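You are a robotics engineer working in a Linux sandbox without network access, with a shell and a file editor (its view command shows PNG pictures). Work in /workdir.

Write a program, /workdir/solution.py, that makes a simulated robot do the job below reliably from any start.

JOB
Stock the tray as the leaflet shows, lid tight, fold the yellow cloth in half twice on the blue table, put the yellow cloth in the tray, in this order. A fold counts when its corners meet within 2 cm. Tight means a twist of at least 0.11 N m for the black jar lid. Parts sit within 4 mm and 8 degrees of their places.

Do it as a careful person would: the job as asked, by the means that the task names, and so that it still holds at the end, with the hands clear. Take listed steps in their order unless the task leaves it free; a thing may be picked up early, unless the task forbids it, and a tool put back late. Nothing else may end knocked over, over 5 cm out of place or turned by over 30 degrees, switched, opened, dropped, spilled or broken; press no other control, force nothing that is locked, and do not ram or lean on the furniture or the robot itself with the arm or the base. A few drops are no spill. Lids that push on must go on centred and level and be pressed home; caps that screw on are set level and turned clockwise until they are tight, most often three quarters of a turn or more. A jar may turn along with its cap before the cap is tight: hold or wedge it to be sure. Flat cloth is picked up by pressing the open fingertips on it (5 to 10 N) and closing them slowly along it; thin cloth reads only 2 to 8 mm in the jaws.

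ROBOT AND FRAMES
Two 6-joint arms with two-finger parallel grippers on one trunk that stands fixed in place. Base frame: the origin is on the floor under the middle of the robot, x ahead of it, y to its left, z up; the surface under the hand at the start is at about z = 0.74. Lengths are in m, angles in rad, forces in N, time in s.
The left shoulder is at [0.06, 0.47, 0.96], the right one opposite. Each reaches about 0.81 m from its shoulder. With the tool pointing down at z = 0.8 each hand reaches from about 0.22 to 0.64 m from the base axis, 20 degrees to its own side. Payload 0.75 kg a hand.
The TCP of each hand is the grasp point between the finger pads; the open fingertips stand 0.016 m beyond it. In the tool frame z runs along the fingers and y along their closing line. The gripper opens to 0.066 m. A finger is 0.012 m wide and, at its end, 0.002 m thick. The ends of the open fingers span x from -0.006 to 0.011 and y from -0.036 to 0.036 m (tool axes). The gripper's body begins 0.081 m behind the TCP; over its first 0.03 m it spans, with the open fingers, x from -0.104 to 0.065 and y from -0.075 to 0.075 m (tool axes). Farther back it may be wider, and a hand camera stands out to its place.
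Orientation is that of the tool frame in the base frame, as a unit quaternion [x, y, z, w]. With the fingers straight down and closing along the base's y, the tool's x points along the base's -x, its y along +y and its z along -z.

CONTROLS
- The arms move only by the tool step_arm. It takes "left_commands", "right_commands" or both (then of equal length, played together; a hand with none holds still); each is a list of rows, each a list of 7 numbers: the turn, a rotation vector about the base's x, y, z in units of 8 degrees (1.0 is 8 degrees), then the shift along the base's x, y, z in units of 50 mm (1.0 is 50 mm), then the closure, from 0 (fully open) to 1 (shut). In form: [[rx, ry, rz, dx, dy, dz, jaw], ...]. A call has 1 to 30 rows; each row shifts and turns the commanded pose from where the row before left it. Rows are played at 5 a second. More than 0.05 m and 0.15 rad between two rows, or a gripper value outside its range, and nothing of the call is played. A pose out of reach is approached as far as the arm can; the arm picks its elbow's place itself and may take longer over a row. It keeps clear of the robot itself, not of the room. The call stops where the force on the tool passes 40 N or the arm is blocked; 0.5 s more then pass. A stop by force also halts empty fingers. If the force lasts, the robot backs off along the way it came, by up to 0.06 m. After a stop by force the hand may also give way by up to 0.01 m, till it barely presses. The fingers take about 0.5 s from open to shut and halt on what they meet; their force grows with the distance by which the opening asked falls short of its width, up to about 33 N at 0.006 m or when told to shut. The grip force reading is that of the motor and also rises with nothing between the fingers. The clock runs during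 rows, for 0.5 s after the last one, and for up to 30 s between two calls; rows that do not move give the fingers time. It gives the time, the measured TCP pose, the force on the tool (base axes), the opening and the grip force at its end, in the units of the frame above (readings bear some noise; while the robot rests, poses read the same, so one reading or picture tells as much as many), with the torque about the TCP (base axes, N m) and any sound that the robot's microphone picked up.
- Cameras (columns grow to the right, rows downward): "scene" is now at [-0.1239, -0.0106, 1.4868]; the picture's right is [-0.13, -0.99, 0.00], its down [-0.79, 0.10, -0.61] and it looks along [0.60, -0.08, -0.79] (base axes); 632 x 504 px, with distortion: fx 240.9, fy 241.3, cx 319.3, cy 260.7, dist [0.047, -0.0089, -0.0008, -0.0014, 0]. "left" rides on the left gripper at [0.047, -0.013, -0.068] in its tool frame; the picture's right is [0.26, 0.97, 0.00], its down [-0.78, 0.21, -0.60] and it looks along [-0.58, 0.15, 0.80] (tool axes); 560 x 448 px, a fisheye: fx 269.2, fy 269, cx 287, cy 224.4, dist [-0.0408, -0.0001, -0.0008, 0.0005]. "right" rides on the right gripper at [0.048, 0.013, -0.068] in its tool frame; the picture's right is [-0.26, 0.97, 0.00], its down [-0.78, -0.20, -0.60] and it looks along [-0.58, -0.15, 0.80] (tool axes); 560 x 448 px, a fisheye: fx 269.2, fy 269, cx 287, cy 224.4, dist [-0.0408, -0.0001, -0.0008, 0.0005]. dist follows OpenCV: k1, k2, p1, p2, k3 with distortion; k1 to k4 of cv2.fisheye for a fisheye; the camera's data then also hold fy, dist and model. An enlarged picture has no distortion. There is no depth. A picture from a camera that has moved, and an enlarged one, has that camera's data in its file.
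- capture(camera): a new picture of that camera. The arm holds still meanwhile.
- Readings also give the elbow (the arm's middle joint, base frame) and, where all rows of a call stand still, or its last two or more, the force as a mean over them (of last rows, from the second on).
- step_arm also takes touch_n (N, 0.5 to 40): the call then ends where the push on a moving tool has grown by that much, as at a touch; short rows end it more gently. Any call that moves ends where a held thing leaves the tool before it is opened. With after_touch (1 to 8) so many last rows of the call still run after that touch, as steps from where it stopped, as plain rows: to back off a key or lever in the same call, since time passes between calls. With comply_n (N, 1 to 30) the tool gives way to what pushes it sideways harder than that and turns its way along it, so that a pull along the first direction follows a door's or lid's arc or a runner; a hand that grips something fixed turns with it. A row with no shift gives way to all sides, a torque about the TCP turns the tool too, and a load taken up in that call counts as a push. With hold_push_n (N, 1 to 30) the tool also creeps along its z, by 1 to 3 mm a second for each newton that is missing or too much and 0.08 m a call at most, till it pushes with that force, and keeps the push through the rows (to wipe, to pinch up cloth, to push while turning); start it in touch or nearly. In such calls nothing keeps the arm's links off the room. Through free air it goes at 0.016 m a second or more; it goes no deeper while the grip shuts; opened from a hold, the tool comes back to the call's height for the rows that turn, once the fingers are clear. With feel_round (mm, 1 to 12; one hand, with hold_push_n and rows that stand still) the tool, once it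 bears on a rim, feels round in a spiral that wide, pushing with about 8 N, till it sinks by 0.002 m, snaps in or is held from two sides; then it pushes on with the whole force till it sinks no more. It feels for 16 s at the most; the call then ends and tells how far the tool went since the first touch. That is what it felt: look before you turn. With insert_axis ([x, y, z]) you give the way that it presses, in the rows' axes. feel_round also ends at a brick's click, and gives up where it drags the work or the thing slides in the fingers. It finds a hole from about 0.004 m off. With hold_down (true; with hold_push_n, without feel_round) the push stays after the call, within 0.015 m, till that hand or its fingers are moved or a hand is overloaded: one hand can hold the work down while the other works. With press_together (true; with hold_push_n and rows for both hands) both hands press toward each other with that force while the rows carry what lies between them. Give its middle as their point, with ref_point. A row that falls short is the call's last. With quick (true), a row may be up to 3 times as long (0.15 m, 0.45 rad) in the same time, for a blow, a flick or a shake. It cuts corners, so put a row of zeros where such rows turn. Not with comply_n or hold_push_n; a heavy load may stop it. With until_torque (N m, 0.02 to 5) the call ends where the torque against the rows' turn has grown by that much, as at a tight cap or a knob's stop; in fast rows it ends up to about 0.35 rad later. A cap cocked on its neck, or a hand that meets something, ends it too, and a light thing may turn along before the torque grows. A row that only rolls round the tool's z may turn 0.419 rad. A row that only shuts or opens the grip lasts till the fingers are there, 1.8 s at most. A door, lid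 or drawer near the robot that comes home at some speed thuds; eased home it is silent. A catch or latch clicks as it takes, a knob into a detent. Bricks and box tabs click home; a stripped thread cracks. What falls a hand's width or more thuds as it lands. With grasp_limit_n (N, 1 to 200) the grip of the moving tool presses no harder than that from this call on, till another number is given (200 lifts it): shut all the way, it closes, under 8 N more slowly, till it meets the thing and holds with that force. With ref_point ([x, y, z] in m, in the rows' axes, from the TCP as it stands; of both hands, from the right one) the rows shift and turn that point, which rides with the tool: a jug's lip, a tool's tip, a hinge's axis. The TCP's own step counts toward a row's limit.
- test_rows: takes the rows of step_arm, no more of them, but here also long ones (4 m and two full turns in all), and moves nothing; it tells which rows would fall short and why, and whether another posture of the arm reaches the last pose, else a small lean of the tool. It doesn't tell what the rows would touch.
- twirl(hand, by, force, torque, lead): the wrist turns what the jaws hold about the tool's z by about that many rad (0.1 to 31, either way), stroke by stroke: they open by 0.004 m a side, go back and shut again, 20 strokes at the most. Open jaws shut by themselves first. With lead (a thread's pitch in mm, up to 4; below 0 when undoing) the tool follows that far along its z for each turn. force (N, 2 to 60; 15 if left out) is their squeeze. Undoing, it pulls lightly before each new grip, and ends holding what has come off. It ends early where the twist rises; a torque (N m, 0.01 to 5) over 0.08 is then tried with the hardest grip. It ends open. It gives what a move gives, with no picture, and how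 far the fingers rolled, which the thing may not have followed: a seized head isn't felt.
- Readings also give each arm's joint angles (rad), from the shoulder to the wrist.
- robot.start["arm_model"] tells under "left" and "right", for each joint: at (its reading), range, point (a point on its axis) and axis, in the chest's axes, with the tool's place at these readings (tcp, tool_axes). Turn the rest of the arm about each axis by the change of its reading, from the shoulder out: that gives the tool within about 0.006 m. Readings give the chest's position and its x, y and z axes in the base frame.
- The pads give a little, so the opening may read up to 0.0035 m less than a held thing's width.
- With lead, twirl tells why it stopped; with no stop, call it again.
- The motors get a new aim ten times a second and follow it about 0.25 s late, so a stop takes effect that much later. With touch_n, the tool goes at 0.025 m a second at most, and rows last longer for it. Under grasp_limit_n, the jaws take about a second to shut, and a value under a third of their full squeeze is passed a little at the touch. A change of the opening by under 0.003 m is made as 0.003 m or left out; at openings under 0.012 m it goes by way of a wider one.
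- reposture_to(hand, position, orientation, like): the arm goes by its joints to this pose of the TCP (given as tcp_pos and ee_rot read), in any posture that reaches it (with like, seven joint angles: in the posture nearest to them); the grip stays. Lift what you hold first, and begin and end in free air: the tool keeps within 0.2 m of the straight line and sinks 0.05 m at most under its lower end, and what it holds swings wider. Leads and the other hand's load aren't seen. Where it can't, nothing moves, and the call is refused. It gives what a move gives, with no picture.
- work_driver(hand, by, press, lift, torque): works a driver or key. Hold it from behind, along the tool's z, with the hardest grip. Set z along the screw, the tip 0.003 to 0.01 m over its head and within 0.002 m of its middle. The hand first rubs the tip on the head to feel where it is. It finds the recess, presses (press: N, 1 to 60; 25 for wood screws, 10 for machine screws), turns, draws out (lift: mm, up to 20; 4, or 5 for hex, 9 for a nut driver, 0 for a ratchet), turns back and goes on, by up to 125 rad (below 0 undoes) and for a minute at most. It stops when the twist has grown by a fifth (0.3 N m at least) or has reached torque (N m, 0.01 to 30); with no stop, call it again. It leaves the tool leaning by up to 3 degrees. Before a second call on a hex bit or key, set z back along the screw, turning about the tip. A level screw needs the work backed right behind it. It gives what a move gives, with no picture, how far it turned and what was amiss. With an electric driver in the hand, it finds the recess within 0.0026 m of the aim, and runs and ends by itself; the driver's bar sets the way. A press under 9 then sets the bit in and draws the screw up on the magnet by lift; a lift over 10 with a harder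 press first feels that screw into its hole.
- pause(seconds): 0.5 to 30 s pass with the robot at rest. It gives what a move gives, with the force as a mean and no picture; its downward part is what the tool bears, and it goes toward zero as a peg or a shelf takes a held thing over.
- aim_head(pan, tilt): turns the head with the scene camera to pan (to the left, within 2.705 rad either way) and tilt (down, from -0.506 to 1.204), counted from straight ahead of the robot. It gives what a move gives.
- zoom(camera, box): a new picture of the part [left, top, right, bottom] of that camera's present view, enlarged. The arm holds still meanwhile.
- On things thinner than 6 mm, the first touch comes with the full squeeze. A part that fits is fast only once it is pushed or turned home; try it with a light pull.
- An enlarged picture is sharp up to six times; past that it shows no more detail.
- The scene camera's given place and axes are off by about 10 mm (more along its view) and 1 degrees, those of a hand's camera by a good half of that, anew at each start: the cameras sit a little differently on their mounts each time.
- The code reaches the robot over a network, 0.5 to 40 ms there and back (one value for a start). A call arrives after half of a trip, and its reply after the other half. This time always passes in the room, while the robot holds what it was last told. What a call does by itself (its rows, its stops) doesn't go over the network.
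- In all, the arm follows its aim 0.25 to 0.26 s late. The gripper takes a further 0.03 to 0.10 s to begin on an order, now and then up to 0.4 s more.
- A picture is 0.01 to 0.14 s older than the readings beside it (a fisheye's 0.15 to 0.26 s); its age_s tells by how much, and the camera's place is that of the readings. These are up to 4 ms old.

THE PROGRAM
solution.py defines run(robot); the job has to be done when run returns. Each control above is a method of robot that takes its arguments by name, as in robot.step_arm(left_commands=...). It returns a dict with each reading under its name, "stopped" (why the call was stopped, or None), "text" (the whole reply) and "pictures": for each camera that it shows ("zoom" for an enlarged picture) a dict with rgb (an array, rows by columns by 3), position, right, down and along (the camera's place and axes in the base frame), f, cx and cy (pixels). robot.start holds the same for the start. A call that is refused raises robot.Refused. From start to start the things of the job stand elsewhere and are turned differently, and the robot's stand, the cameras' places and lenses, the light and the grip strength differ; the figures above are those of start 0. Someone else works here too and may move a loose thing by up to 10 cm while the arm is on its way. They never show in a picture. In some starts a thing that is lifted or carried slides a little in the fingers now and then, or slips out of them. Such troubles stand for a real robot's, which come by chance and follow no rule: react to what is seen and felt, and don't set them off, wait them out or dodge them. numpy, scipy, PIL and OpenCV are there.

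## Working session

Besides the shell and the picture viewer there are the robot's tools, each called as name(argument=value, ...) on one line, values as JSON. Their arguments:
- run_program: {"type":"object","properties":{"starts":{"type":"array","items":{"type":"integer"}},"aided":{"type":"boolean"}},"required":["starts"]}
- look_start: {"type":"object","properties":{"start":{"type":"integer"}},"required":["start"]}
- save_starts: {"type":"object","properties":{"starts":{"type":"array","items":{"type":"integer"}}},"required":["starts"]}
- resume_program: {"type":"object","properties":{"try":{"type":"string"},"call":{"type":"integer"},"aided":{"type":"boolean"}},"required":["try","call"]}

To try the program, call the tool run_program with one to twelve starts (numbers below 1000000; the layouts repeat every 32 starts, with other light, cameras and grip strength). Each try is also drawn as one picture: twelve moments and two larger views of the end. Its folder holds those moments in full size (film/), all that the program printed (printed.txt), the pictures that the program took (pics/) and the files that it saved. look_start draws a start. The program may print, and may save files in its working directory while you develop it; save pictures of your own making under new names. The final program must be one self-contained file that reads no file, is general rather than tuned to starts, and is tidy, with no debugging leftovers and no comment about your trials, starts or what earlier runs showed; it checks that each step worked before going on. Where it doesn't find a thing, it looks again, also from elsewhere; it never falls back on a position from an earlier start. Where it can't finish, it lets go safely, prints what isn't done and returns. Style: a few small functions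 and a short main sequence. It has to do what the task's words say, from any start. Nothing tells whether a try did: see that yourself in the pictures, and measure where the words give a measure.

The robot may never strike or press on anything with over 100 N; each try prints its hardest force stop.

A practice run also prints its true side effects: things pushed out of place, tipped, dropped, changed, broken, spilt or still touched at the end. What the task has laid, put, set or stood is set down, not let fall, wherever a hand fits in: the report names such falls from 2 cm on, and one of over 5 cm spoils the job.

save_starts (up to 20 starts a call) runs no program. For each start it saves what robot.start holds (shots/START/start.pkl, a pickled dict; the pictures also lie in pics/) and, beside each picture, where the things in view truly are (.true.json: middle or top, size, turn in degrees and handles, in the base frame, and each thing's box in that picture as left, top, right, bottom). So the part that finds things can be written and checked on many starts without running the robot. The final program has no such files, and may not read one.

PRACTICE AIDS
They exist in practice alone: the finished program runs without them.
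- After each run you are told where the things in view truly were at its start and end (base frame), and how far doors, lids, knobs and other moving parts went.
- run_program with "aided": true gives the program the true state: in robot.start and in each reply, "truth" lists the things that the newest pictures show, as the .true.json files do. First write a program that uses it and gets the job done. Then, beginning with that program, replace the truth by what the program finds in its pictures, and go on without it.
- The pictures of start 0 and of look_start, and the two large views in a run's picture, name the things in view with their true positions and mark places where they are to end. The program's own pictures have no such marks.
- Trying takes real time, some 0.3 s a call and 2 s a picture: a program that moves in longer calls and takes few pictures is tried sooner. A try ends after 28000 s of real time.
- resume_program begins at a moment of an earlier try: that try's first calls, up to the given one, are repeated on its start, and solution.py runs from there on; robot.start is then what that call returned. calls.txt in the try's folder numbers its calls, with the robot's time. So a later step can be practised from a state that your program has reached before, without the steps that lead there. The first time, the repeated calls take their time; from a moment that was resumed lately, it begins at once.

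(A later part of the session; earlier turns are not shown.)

```bash
cd /workdir; ls; wc -l src/*.py; cat src/10_geometry.py src/30_arm.py
```

```text
build.py
dev
exp
mont.py
pics
runs
shots
solution.py
src
start0
tab.py
   94 src/10_geometry.py
  145 src/20_view.py
  258 src/30_arm.py
   80 src/40_tray.py
  144 src/50_parts.py
  206 src/60_bench.py
  254 src/70_stock.py
  103 src/80_cloth.py
  404 src/85_handling.py
   43 src/90_main.py
 1731 total
from collections import namedtuple
from functools import cached_property

import cv2
import numpy as np
from scipy.spatial import ConvexHull, cKDTree
from scipy.spatial.transform import Rotation

TABLE = 0.74  # height of the table top; the arms are calibrated against it
UP = np.array([0.0, 0.0, 1.0])


class Trouble(Exception):
    """A step could not be done."""


# ---------------------------------------------------------------- geometry

def unit(v):
    v = np.asarray(v, float)
    return v / (np.linalg.norm(v, axis=-1, keepdims=True) + 1e-12)


def length(v):
    return np.linalg.norm(v, axis=-1)


def frame(at=(0, 0, 0), turn=(0, 0, 0)):
    """4 x 4 pose from a place and a rotation vector."""
    pose = np.eye(4)
    pose[:3, :3] = cv2.Rodrigues(np.array(turn, float))[0]
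    pose[:3, 3] = at
    return pose


def turn_of(pose):
    return Rotation.from_matrix(pose[:3, :3]).as_rotvec()


def apply(pose, points):
    return np.asarray(points, float) @ pose[:3, :3].T + pose[:3, 3]


def inv(pose):
    return np.linalg.inv(pose)


def shifted(pose, by):
    return frame(by) @ pose


def raised(pose, by):
    return shifted(pose, by * UP)


def nudged(pose, x):
    """The pose shifted by x[:3] and turned about its own origin by x[3:], in base axes."""
    return frame(pose[:3, 3] + x[:3], x[3:]) @ frame(-pose[:3, 3]) @ pose


def gap(start, end):
    """The nudge that takes start to end."""
    return np.r_[end[:3, 3] - start[:3, 3], turn_of(end @ inv(start))]


def tool(at, heading=0.0, lean=0.0):
    """Tool pose whose fingers point down, leaning by `lean` towards `heading` (degrees)."""
    return frame(at, np.radians(heading) * UP) @ frame(turn=(0, np.radians(180 - lean), 0))


def bearing(v):
    return np.degrees(np.arctan2(v[1], v[0]))


def towards(degrees):
    return np.array([np.cos(np.radians(degrees)), np.sin(np.radians(degrees)), 0.0])


def wrapped(degrees):
    return (degrees + 180) % 360 - 180


def solve(residual, x, spread, rounds=3, tolerance=np.inf):
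    """Robust Gauss-Newton with a zero-mean prior; gives the solution and its information."""
    x, spread = np.array(x, float), np.asarray(spread, float)
    for _ in range(rounds):
        r = residual(x)
        slope = np.stack([(residual(x + d) - r) / 1e-4 for d in np.diag(spread * 1e-4)], 1)
        weighted = slope.T / (1 + (r / tolerance) ** 2)
        information = weighted @ slope + np.eye(len(x))
        x -= spread * np.linalg.solve(information, weighted @ r + x / spread)
    return x, information / np.outer(spread, spread)


# ---------------------------------------------------------------- arms

OPEN = 0.066
WRIST, REACH = (0, 0, -0.2), 0.594  # the wrist in tool axes, and how far from the shoulder it may go
PINCH, TIPS = np.array([0.002, 0, 0.01]), np.array([0.002, 0, 0.016])  # in tool axes: where the fingers hold, and end
BODY = np.array([(-0.12, 0, -0.081), (0.068, 0, -0.058), (0, 0.078, -0.08), (0, -0.078, -0.08)])  # its corners
JOINTS = [0, 1, 3, 4, 5, 6]
SLACK = np.array([1.5, 13, 5, 2, 2.5, 1.5]) * 1e-3  # how far friction lets each joint trail its aim (rad)
STIFFNESS = np.array([60, 265, 227, 10, 37, 10])  # of each joint (N m/rad)
# spread of an arm's errors: joint zeros, place and turn of its base, place and turn of its camera
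ARM_SPREAD = np.r_[0.03, 0.02, 0.02, 0.08, 0.04, 0.05, [0.004] * 3, [0.01] * 3, [0.006] * 3, [0.008] * 3]


def closure_for(width):
    return float(np.clip(1 - width / OPEN, 0, 1))


def hand_distance(points, width):
    """Rough distance of points (tool axes) from a gripper that is open by `width`."""
    x, y, z = np.moveaxis(points, -1, 0)
    y, back = np.abs(y), 0.016 - z
    out = y - width / 2

    def box(x0, x1, half, z0, z1):
        return np.max([x0 - x, x - x1, y - half, z0 - z, z - z1], 0)

    fingers = np.max([-back, back - 0.1, -out, 0.9 * (out - np.minimum(0.003 + 0.48 * back, 0.04)),
                      -x - 0.006 - 0.2 * back, 0.9 * (x - np.minimum(0.007 + 0.45 * back, 0.035))], 0)
    return np.min([fingers, box(-0.035, 0.04, 0.078, -0.25, -0.08), box(0.035, 0.068, 0.028, -0.1, -0.058),
                   box(-0.12, 0, 0.026, -0.15, -0.081)], 0)


class Arm:
    """One arm: its calibrated kinematics and its moves. All poses are true poses, not readings."""

    def __init__(self, robot, side):
        self.robot, self.side = robot, side
        model = robot.start["arm_model"][side]
        chest = np.array(robot.start["chest position"])
        self.zero = np.array(model["at"])[JOINTS]
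        self.pivots = np.array(model["point"])[JOINTS] + chest
        self.axes = unit(np.array(model["axis"])[JOINTS])
        self.home = frame(model["tcp"] + chest, Rotation.from_matrix(np.array(model["tool_axes"]).T).as_rotvec())
        self.shoulder = self.pivots[1]
        self.sign = np.sign(self.shoulder[1])
        self.limits = np.array(model["range"])[JOINTS] + [0.04, -0.04]
        self.limits[2, 0] = 0.6  # never quite stretched out
        self.error = np.zeros(len(ARM_SPREAD))
        self.camera = inv(self.read_pose(robot.start)) @ stated_pose(robot.start["pictures"][side])
        self.reply, self.closure, self.drive, self.push = robot.start, 0.0, np.zeros(6), 0.0

    def read_pose(self, reply):
        return frame(reply[self.side + "_tcp_pos"], Rotation.from_quat(reply[self.side + "_ee_rot"]).as_rotvec())

    def chain(self, q):
        """Nominal tool pose and Jacobian at the joint angles q."""
        pose, pivots, axes = np.eye(4), [], []
        for pivot, axis, angle in zip(self.pivots, self.axes, q - self.zero):
            pivots.append(apply(pose, pivot))
            axes.append(pose[:3, :3] @ axis)
            link = frame(turn=axis * angle)
            link[:3, 3] = pivot - link[:3, :3] @ pivot
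            pose = pose @ link
        pose = pose @ self.home
        return pose, np.vstack([np.cross(axes, pose[:3, 3] - np.array(pivots)).T, np.transpose(axes)])

    def base(self, error):
        return frame(self.shoulder + error[6:9], error[9:12]) @ frame(-self.shoulder)

    def correction(self, q, error):
        """What turns a pose read at the joint angles q into the true one."""
        return self.base(error) @ self.chain(q + error[:6])[0] @ inv(self.chain(q)[0])

    def camera_correction(self, q, error):
        read = self.chain(q)[0]
        mount = nudged(self.camera, error[12:]) @ inv(self.camera)
        return self.correction(q, error) @ read @ mount @ inv(read)

    @property
    def q(self):
        return np.array(self.reply[self.side + "_joint angles"])[JOINTS]

    @property
    def pose(self):
        return self.correction(self.q, self.error) @ self.read_pose(self.reply)

    @property
    def width(self):
        return self.reply[self.side + "_grip_width"]

    @property
    def force(self):
        return np.array(self.reply[self.side + "_ft_force"])

    def pose_at(self, q):
        return self.base(self.error) @ self.chain(q + self.error[:6])[0]

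    def joints_for(self, pose, q=None):
        """Joint readings at which the tool has this pose, searched from q, and whether it gets there."""
        pose = inv(self.base(self.error)) @ pose
        if q is None:
            wrist, sense = apply(pose, WRIST) - self.shoulder, self.axes[0, 2]
            elbow = 0.2 + 2 * np.arccos(min(length(wrist) / 0.606, 0.99))
            shoulder = 1.47 - elbow / 2 - np.arcsin(wrist[2] / length(wrist))
            q = np.array([np.radians(bearing(wrist)) * sense, shoulder, elbow, 0, 0, 0])
            q[3:] = Rotation.from_rotvec(turn_of(inv(self.chain(q)[0]) @ pose)).as_euler("ZYZ") * [sense, 1, sense]
        else:
            q = q + self.error[:6]
        for _ in range(20):
            now, jacobian = self.chain(q)
            miss = gap(now, pose)
            if length(miss) < 1e-5:
                break
            step = np.linalg.solve(jacobian.T @ jacobian + 1e-5 * np.eye(6), jacobian.T @ miss)
            q = q + step * min(1, 0.4 / np.abs(step).max())
        return q - self.error[:6], length(miss) < 1e-3

    def stretch(self, pose):
        return length(apply(pose, WRIST) - self.shoulder)

    def strain(self, pose):
        """How awkward this pose is for the arm: 0 at ease, infinite out of reach."""
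        if not 0.22 < self.stretch(pose) < REACH:
            return np.inf
        q, found = self.joints_for(pose)
        if not found or q[4] < 0.25 or np.any(q < self.limits[:, 0]) or np.any(q > self.limits[:, 1]):
            return np.inf
        return max(self.stretch(pose) - 0.55, 0) * 25 + max(0.6 - q[4], 0) * 3 + (q[3] / 2) ** 2 + (q[5] / 2.5) ** 2

    def within_reach(self, pose):
        out = apply(pose, WRIST) - self.shoulder
        level = length(out[:2])
        return shifted(pose, -np.r_[out[:2], 0] / level * max(level - np.sqrt((REACH - 0.002) ** 2 - out[2] ** 2), 0))

    def swing(self, start, end):
        """Poses on the way from start to end when the joints turn evenly."""
        a, b = self.joints_for(start, self.q)[0], self.joints_for(end)[0]
        way = gap(start, end)
        count = int(max(length(way[:3]) / 0.04, np.abs(b - a).max() / 0.13, length(way[3:]) / 0.13)) + 1
        return [self.pose_at(a + (b - a) * k / count) for k in range(count + 1)]

    def aim(self, q):
        """The commanded pose that holds the joints at q against sag, friction and what the hand pushes down on."""
        sag = np.array([0, -0.012 - 0.016 * np.sin(q[1] + 0.2), -0.01, 0, 0.002, 0])
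        bend = -self.push * self.chain(q)[1][2] / STIFFNESS if self.push else 0
        return self.chain(q + sag + bend + SLACK * self.drive)[0]

    def rows(self, poses, counts, push=0.0):
        """Rows that take the tool through these poses, with so many rows for each, pushing down with this force."""
        true, q, rows = self.pose, self.joints_for(self.pose, self.q)[0], []
        aim, self.push = self.aim(q), push
        for pose, count in zip(poses, counts):
            for k in range(1, count + 1):
                before, q = q, self.joints_for(nudged(true, gap(true, pose) * k / count), q)[0]
                self.drive = np.where(np.abs(q - before) > 0.001, np.sign(q - before), self.drive)
                step, aim = gap(aim, self.aim(q)), self.aim(q)
                parts = int(max(length(step[:3]) / 0.049, length(step[3:]) / 0.145)) + 1
                rows += [np.r_[step[3:] / np.radians(8), step[:3] / 0.05] / parts] * parts
            true = pose
        return [[*map(float, row), self.closure] for row in rows]

    def counts(self, poses, speed):
        """How many rows each leg through the poses takes at this speed."""
        ways = [gap(start, end) for start, end in zip([self.pose, *poses], poses)]
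        return [int(max(length(way[:3]) * 5, length(way[3:]) * 1.6) / speed) + 1 for way in ways]

    def play(self, rows, **options):
        return play_both({self: rows}, **options)

    def rest(self, count=1):
        return [[0.0] * 6 + [self.closure]] * count

    def move(self, *poses, speed=0.2, **options):
        """Go through the poses in straight lines; gives why the move was stopped, if it was."""
        stopped = self.play(self.rows(poses, self.counts(poses, speed)), **options)
        trace("move", self.side, np.round(poses[-1][:3, 3], 4), np.round(gap(poses[-1], self.pose) * ([1e3] * 3 + [57] * 3), 1), self.force, self.width, stopped or "")  #DEV
        return stopped

    def lower(self, pose):
        """Go down to the pose in shrinking steps that correct sideways; gives whether nothing halted the hand."""
        stalls = 0
        while (height := self.pose[2, 3] - pose[2, 3]) > 0.0012 and stalls < 3:
            down, push = min(height, max(height / 2, 0.004), 0.015), self.force[2]
            stopped = self.move(raised(pose, height - down), speed=0.08)
            stalled = self.pose[2, 3] - pose[2, 3] > height - 0.3 * down
            stalls = 3 if stopped or stalled and self.force[2] > max(push, 0) + 10 else (stalls + 1) * stalled
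        return height < 0.004

    def rise(self, height):
        """Come up off what the hand bears on: at first the arm only unbends."""
        start, back = self.pose, unit(self.give(UP))
        for _ in range(4):
            if self.pose[2, 3] < start[2, 3] + 0.001:
                self.move(shifted(self.pose, 0.009 * back), speed=0.1)
        self.move(raised(start, height), speed=0.1)

    def way(self, direction):
        """A true direction in the axes of the rows."""
        q = self.joints_for(shifted(self.pose, 0.005 * direction), self.q)[0]
        return unit(gap(self.chain(self.joints_for(self.pose, self.q)[0])[0], self.chain(q)[0])[:3])

    def give(self, force):
        """How far beyond a thing the tool must be aimed to push on it with this force."""
        slopes = self.chain(self.q)[1][:3]
        return slopes @ (force @ slopes / STIFFNESS)

    def press(self, force, rows=None, **options):
        """Bear down with this force, at rest or through the rows; being soft, the arm is aimed aslant for it."""
        axis = self.way(-UP) if "feel_round" in options else unit(self.give(-UP))
        stopped = self.play(rows or self.rest(5), hold_push_n=force, insert_axis=axis.tolist(), **options)
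        trace("press", self.side, np.round(self.pose[:3, 3], 4), self.force, self.reply[self.side + "_ft_torque"], self.width, (stopped or "")[:70])  #DEV
        self.drive[1] = 1
        return stopped

    def ease(self):
        """Take the push away again, without lifting."""
        for _ in range(4):
            if self.force[2] > 5:
                self.play([[0.0, 0.0, 0.0, *map(float, self.give(UP * min(self.force[2] - 2, 12)) / 0.05), self.closure]])

    def grip(self, width, wait=4, **options):
        self.closure = closure_for(width)
        self.play(self.rest(wait), **options)
        return self.width

    def look(self, box=None):
        self.play(self.rest())
        q = self.q
        if box is None:
            picture = self.robot.capture(camera=self.side)["pictures"][self.side]
        else:
            picture = self.robot.zoom(camera=self.side, box=box)["pictures"]["zoom"]
        view = View(picture, self.camera_correction(q, self.error), self.pose, self.width)
        view.q = q
        return view


def play_both(rows, **options):
    """Play each arm's rows at once; gives why they were stopped, if they were."""
    most = max(map(len, rows.values()))
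    for i in range(0, most, 30):
        reply = next(iter(rows)).robot.step_arm(**options, **{
            arm.side + "_commands": (rows[arm] + arm.rest(most))[i:min(i + 30, most)] for arm in rows})
        for arm in rows:
            arm.reply = reply
        if reply["stopped"]:
            break
    return reply["stopped"]


def together(paths, speed=0.2, **options):
    """Take both hands through their poses at once; `paths` gives equally many for each arm."""
    counts = np.max([arm.counts(poses, speed) for arm, poses in paths.items()], 0)
    stopped = play_both({arm: arm.rows(poses, counts) for arm, poses in paths.items()}, **options)
    for arm, poses in paths.items(): trace("move2", arm.side, np.round(poses[-1][:3, 3], 4), np.round(gap(poses[-1], arm.pose) * ([1e3] * 3 + [57] * 3), 1), arm.force, arm.width, stopped or "")  #DEV
    return stopped
```

```bash
cd /workdir; cat src/70_stock.py src/90_main.py
```

```text
# ---------------------------------------------------------------- stocking the tray

DEPTH = 0.02  # of the holes
LID_RESTS, LID_SINKS = 0.047, 0.005  # how high on the jar the loose lid rests, and how far it screws down
LID_TURN, STEP = 540, 8  # degrees: the length of its thread, and one row of turning
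PLAY = 0.016  # how much wider than a part the fingers open


def opening(part, play=PLAY):
    return min(2 * part.girth(part.grip) + play, OPEN)


def effort(arm, pose, width, things):
    """The cost of working at this pose: infinite where the arm cannot get or the hand does not fit."""
    if arm.stretch(pose) > REACH:
        return np.inf
    room = min(clearance(raised(pose, up), width, things) for up in (0, 0.03))
    if room < 0.003:
        return np.inf
    return arm.strain(pose) + 0.1 * arm.strain(arm.within_reach(raised(pose, 0.06))) + 0.01 / min(room, 0.02)


def holds(part, pose):
    """Ways to take the part at this pose: (lean, tool pose) for the fingers round its gripping height."""
    if pose[2, 2] > 0.5:
        ways = [(lean, heading) for lean in (0, 10, 20, 30, 36, 42) for heading in range(0, 360, 15)]
    else:
        ways = [(lean, bearing(pose[:3, 2]) + flip) for lean in (-40, -35, -28, -20, 0, 15, 30, 50) for flip in (0, 180)]
    return [(lean, tool(apply(pose, UP * part.grip), heading, lean) @ frame(-PINCH)) for lean, heading in ways]


def best_placing(arm, part, held, goals, things):
    """The cheapest of the goal poses for a part with this pose in the tool: (cost, tool pose)."""
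    poses = [goal @ inv(held) for goal in goals]
    return min(((effort(arm, pose, opening(part, 0.008), things), pose) for pose in poses), key=lambda p: p[0])


def best_move(bench, arm, part, pose, goals):
    """The cheapest way for an arm to take the part at `pose` to one of the goals: (cost, tool pose to take it)."""
    things, best, placings = bench.obstacles(part), (np.inf, None), {}
    for lean, hand in holds(part, pose):
        cost = effort(arm, hand, opening(part), things) + abs(lean) / 15
        if cost < best[0]:
            key = lean if pose[2, 2] > 0.5 else hand.tobytes()
            if key not in placings:
                placings[key] = best_placing(arm, part, inv(hand) @ pose, goals, things)[0]
            best = min(best, (cost + placings[key], hand), key=lambda b: b[0])
    return best


def spins(pose):
    return [pose @ frame(turn=np.radians(spin) * UP) for spin in range(0, 360, 15)]


def seat(bench, part):
    """The part's pose when it is in its place."""
    if part.name == "lid":
        return frame(bench.tray.hole("jar") + (LID_RESTS - DEPTH) * UP)
    return frame(bench.tray.hole(part.name) - DEPTH * UP)


def resting(part, spot, heading=None):
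    stance = part.stance(heading)
    return shifted(stance, spot - apply(stance, UP * part.height / 2) * [1, 1, 0])


def plan(bench, part):
    """Arm, tool pose to take the part, and where to set it down on the way; None if it can go to its seat."""
    right, seats = bench.right, spins(seat(bench, part))
    cost, hand = best_move(bench, right, part, part.pose, seats)
    best = (cost, right, hand, None)
    spots = bench.table_places(0.02, 0.05)
    room = cKDTree(bench.obstacles(part)[:, :2]).query(spots[:, :2])[0]
    far = np.max([length(spots - arm.shoulder) for arm in bench.arms], 0)
    for tried, spot in enumerate(spots[np.argsort(far - 2 * np.minimum(room, 0.07))[:12]]):
        if best[0] < 6 + 2 * tried:
            break
        upright = resting(part, spot)
        stops = [(best_move(bench, right, part, upright, seats)[0] + 2, upright)]
        for heading in range(-135, 181, 45) if part.pose[2, 2] < 0.5 else ():
            pose = resting(part, spot, heading)
            stops.append((2 + min(best_move(bench, right, part, pose, seats)[0],
                                  best_move(bench, right, part, pose, spins(upright))[0] / 4 + stops[0][0]), pose))
        for later, pose in sorted(stops, key=lambda stop: stop[0]):
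            for arm in bench.arms if later < best[0] else ():
                now, hand = best_move(bench, arm, part, part.pose, spins(pose))
                best = min(best, (later + now / 4, arm, hand, pose), key=lambda b: b[0])
    trace("cost", cost, best[0])  #DEV
    if best[0] == np.inf:
        raise Trouble(f"no hand can get at the {part.name}")
    return best[1:]


def approach(bench, arm, part, hand, width):
    """Bring the hand to this pose at the part, following it by the hand's camera; gives whether it is still there."""
    held, top = inv(hand) @ part.pose, apply(part.pose, part.surface()[0])[:, 2].max()
    arm.closure = closure_for(width)
    bench.travel(arm, arm.within_reach(raised(hand, max(top + 0.04 - hand[2, 3], 0.03))))
    for height in (0.012, 0):
        pose, share = part.refine([arm.look()], part.pose, reach=0.008)
        trace("take", part.name, round(share, 2), np.round(gap(part.pose, pose)[:3] * 1000, 1), np.round(gap(pose @ inv(held), arm.pose) * 1000, 1))  #DEV
        if share < 0.42 or not arm.lower(raised(pose @ inv(held), height)):
            return False
        part.pose = pose
    return True


def take(bench, arm, part, hand):
    """Grip the part; gives its pose in the tool, or None if the hand has missed it."""
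    if approach(bench, arm, part, hand, opening(part)):
        held = inv(arm.pose) @ part.pose
        held[1, 3] -= apply(held, UP * part.grip)[1]
        if abs(arm.grip(0, 5) - 2 * part.girth(part.grip) + 0.001) < 0.004:
            return held
    let_go(arm, part)
    return None


def let_go(arm, part):
    arm.grip(opening(part, 0.01))
    arm.move(raised(arm.pose, 0.02), speed=0.08)
    arm.move(arm.within_reach(raised(arm.pose, 0.05)))


def sight_held(bench, arm, part, held):
    """The part's pose in the tool as the hand's and the head's cameras show it now: it may have slid down."""
    hand = arm.pose
    views = [arm.look(), bench.look(apply(hand @ held, UP * part.height / 2), 0.06)]
    views[1].hand, views[1].width = hand, arm.width
    best = (0.35, held)
    for slide in np.arange(0, 0.03, 0.007):
        if best[0] < 0.6:
            pose, share = part.refine(views, raised(hand @ held, -slide), [0.004, 0.001, 0.004, 0.015, 0.15, 0.015], hand)
            trace("held", part.name, slide, round(share, 2), np.round(gap(held, inv(hand) @ pose) * ([1e3] * 3 + [57] * 3), 1))  #DEV
            best = max(best, (share - 2 * slide, inv(hand) @ pose), key=lambda b: b[0])
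    return best[1]


def put(bench, arm, part, held, stop):
    """Carry the part to the stop, or without one to its seat, and lower it there; gives whether it got there."""
    goal = seat(bench, part) if stop is None else stop
    rim = 0 if stop is not None else 0.004 if part.name == "lid" else DEPTH
    hand = best_placing(arm, part, held, spins(goal), bench.obstacles(part))[1]
    arm.move(raised(arm.pose, 0.02), speed=0.1)
    bench.travel(arm, arm.within_reach(raised(hand, rim + 0.04)), (part, held))
    for _ in range(4):
        arm.lower(raised(hand, rim + 0.022))
        if arm.width < part.girth(part.grip):
            return False
        held = sight_held(bench, arm, part, held)
        hand = min((pose @ inv(held) for pose in spins(goal)), key=lambda pose: length(gap(hand, pose)))
        free = arm.lower(raised(hand, rim + 0.002)) and arm.lower(hand)
        if rim and not free:
            arm.press(4, feel_round=4)
        part.pose = arm.pose @ held
        trace("put", part.name, np.round(gap(hand, arm.pose) * 1000, 1))  #DEV
        if not rim or part.pose[2, 3] - goal[2, 3] < max(rim / 2, 0.004):
            arm.ease()
            return True
        arm.move(raised(hand, rim + 0.03), speed=0.1)
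    return False


def seated(bench, part):
    """Whether the head camera shows the part in its place."""
    bench.park()
    bench.track_tray()
    goal = seat(bench, part)
    view = bench.look(apply(goal, UP * part.grip), 0.07)
    pose, share = part.refine([view], goal, [0.002, 0.002, 0.002, 0.05, 0.05, 1e-3])
    trace("seated", part.name, round(share, 2), np.round(gap(goal, pose) * ([1e3] * 3 + [57] * 3), 1), part.match(view, frame(), goal[None, :3, 3]))  #DEV
    return share > (0.75 if part.name == "lid" else 0.45)


def stock(bench, part):
    """Bring a part to its place, by way of a free spot if the right hand cannot take it there at once."""
    misses = 0
    for _ in range(10):
        bench.survey(part, distrust=misses % 3 == 2)
        arm, hand, stop = plan(bench, part)
        trace("plan", part.name, arm.side, hand[:3, 3], np.round(hand[:3, 2], 2), None if stop is None else (stop[:3, 3], stop[:3, 2]))  #DEV
        held = take(bench, arm, part, hand)
        if held is None:
            misses += 1
            continue
        start = part.pose
        done = put(bench, arm, part, held, stop)
        if not done and arm.width > part.girth(part.grip):
            put(bench, arm, part, held, start)
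        let_go(arm, part)
        if done and stop is None and seated(bench, part):
            part.pose = seat(bench, part)
            bench.loose.remove(part)
            return
    raise Trouble(f"the {part.name} could not be brought to its place")


def stroke(bench, arm, lid):
    """Tool poses of the longest clockwise turn that the hand can give the lid, leaning as little as it can."""
    things, best = bench.obstacles(lid), []
    for lean in (0, 8, 16, 24, 32):
        poses = []
        for heading in range(168, -180, -STEP):
            pose = tool(apply(lid.pose, UP * 0.007), heading, lean) @ frame(-TIPS * UP)
            fits = arm.strain(pose) < np.inf and clearance(pose, OPEN, things) > 0.002
            poses = poses + [pose] if fits else []
            best = max(best, poses, key=len)
        if len(best) > 11:
            break
    return best[max(len(best) // 2 - 12, 0):][:24]


def turn_lid(arm, lid, steps, share):
    """Press the gripped lid down with a share of the grip's force and turn it by some steps; gives the twist."""
    axis, twists, force = frame(lid.pose[:3, 3]), [], max(share * arm.reply["right_grip_force"], 14)
    arm.drive[1] = 1
    arm.play(arm.rows([arm.pose], [1], force) + arm.rest())
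    start=arm.pose; trace("loaded", arm.force)  #DEV
    for run in np.array_split(range(steps), steps // 9 + 1):
        turns = [axis @ frame(turn=np.radians(-STEP * (k + 1)) * UP) @ inv(axis) @ arm.pose for k in range(len(run))]
        if arm.press(force, arm.rows(turns, [1] * len(turns), force)):
            arm.push = 0.0
            return 0.0
        twists.append(arm.reply["right_ft_torque"][2])
    a=arm.pose  #DEV
    arm.move(arm.pose)
    trace("unloaded", steps, round(np.degrees(np.arccos(-a[2,2]))), force, twists, "slid", np.round(1000*(apply(a,TIPS)-apply(start,TIPS)),1), "back", np.round(1000*(fingertips(arm)-apply(a,TIPS)),1), arm.force)  #DEV
    return np.mean(twists)


def tighten(bench, lid):
    """Turn the lid stroke by stroke, pressing the jar fast in its hole, until the twist has risen enough."""
    arm, turned, idle, share = bench.right, 0, [], 0.5
    for _ in range(25):
        lid.pose = raised(lid.pose, seat(bench, lid)[2, 3] - LID_SINKS * min(turned / LID_TURN, 1) - lid.pose[2, 3])
        poses = stroke(bench, arm, lid)
        if len(poses) < 2 or take(bench, arm, lid, poses[0]) is None:
            bench.park()
            bench.track_tray()
            lid.pose = seat(bench, lid)
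            continue
        twist = turn_lid(arm, lid, len(poses) - 1, share)
        let_go(arm, lid)
        bench.look(apply(bench.tray.pose,(0.06,0.04,0.03)),0.12); j,l,t=truth('white tester jar'),truth('black jar lid'),truth('wooden tray'); trace("twist", turned, round(twist,2), *((j['yaw'], l['yaw'], l['centre'][2], t['centre'][:2], t['yaw']) if j else ()))  #DEV
        if turned < LID_TURN / 2:
            idle.append(twist)
        elif turned >= LID_TURN:
            if twist > max(np.median(idle) + 0.09, 0.18):
                return
            share = min(share + 0.07, 0.8)
        turned += STEP * (len(poses) - 1)
    raise Trouble("the lid did not get tight")


# ---------------------------------------------------------------- the job

def set_up(bench):
    bench.park()
    bench.find_tray()
    bench.calibrate()
    bench.map_table()


def fold_and_stow(bench):
    """Fold the cloth twice and put it in the tray; whatever goes wrong, spread it out and begin again."""
    bench.heap = bench.heap[:0]
    for attempts_left in reversed(range(4)):
        try:
            checkpoint(bench, "cloth")  #DEV
            strip = turn_strip(bench, first_fold(bench))
            checkpoint(bench, "turned")  #DEV
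            packet = second_fold(bench, strip)
            checkpoint(bench, "fold2")  #DEV
            return stow(bench, packet)
        except Trouble as trouble:
            trace("trouble", trouble); snap(bench, "trouble")  #DEV
            if not attempts_left:
                raise trouble
            put_down(bench)


def run(robot):
    robot = Rec(robot)  #DEV
    bench = Bench(robot)
    jar, lid, *others = bench.parts
    steps = [("find the tray", set_up), ("stock the jar", stock, jar), ("set its lid on", stock, lid), ("tighten the lid", tighten, lid),
             *[("stock the " + part.name, stock, part) for part in others], ("fold the cloth and put it in the tray", fold_and_stow)]
    while steps:
        _, step, *things = steps[0]
        try:
            step(bench, *things)
        except (Trouble, robot.Refused) as trouble:
            print(f"Stopped: {trouble}. Not done: " + "; ".join(name for name, *_ in steps))
            return put_down(bench)
        trace("done", steps[0][0]); report() if "stick" in steps[0][0] else 0; checkpoint(bench, "step")  #DEV
        steps.pop(0)
    print("The job is done.")
```

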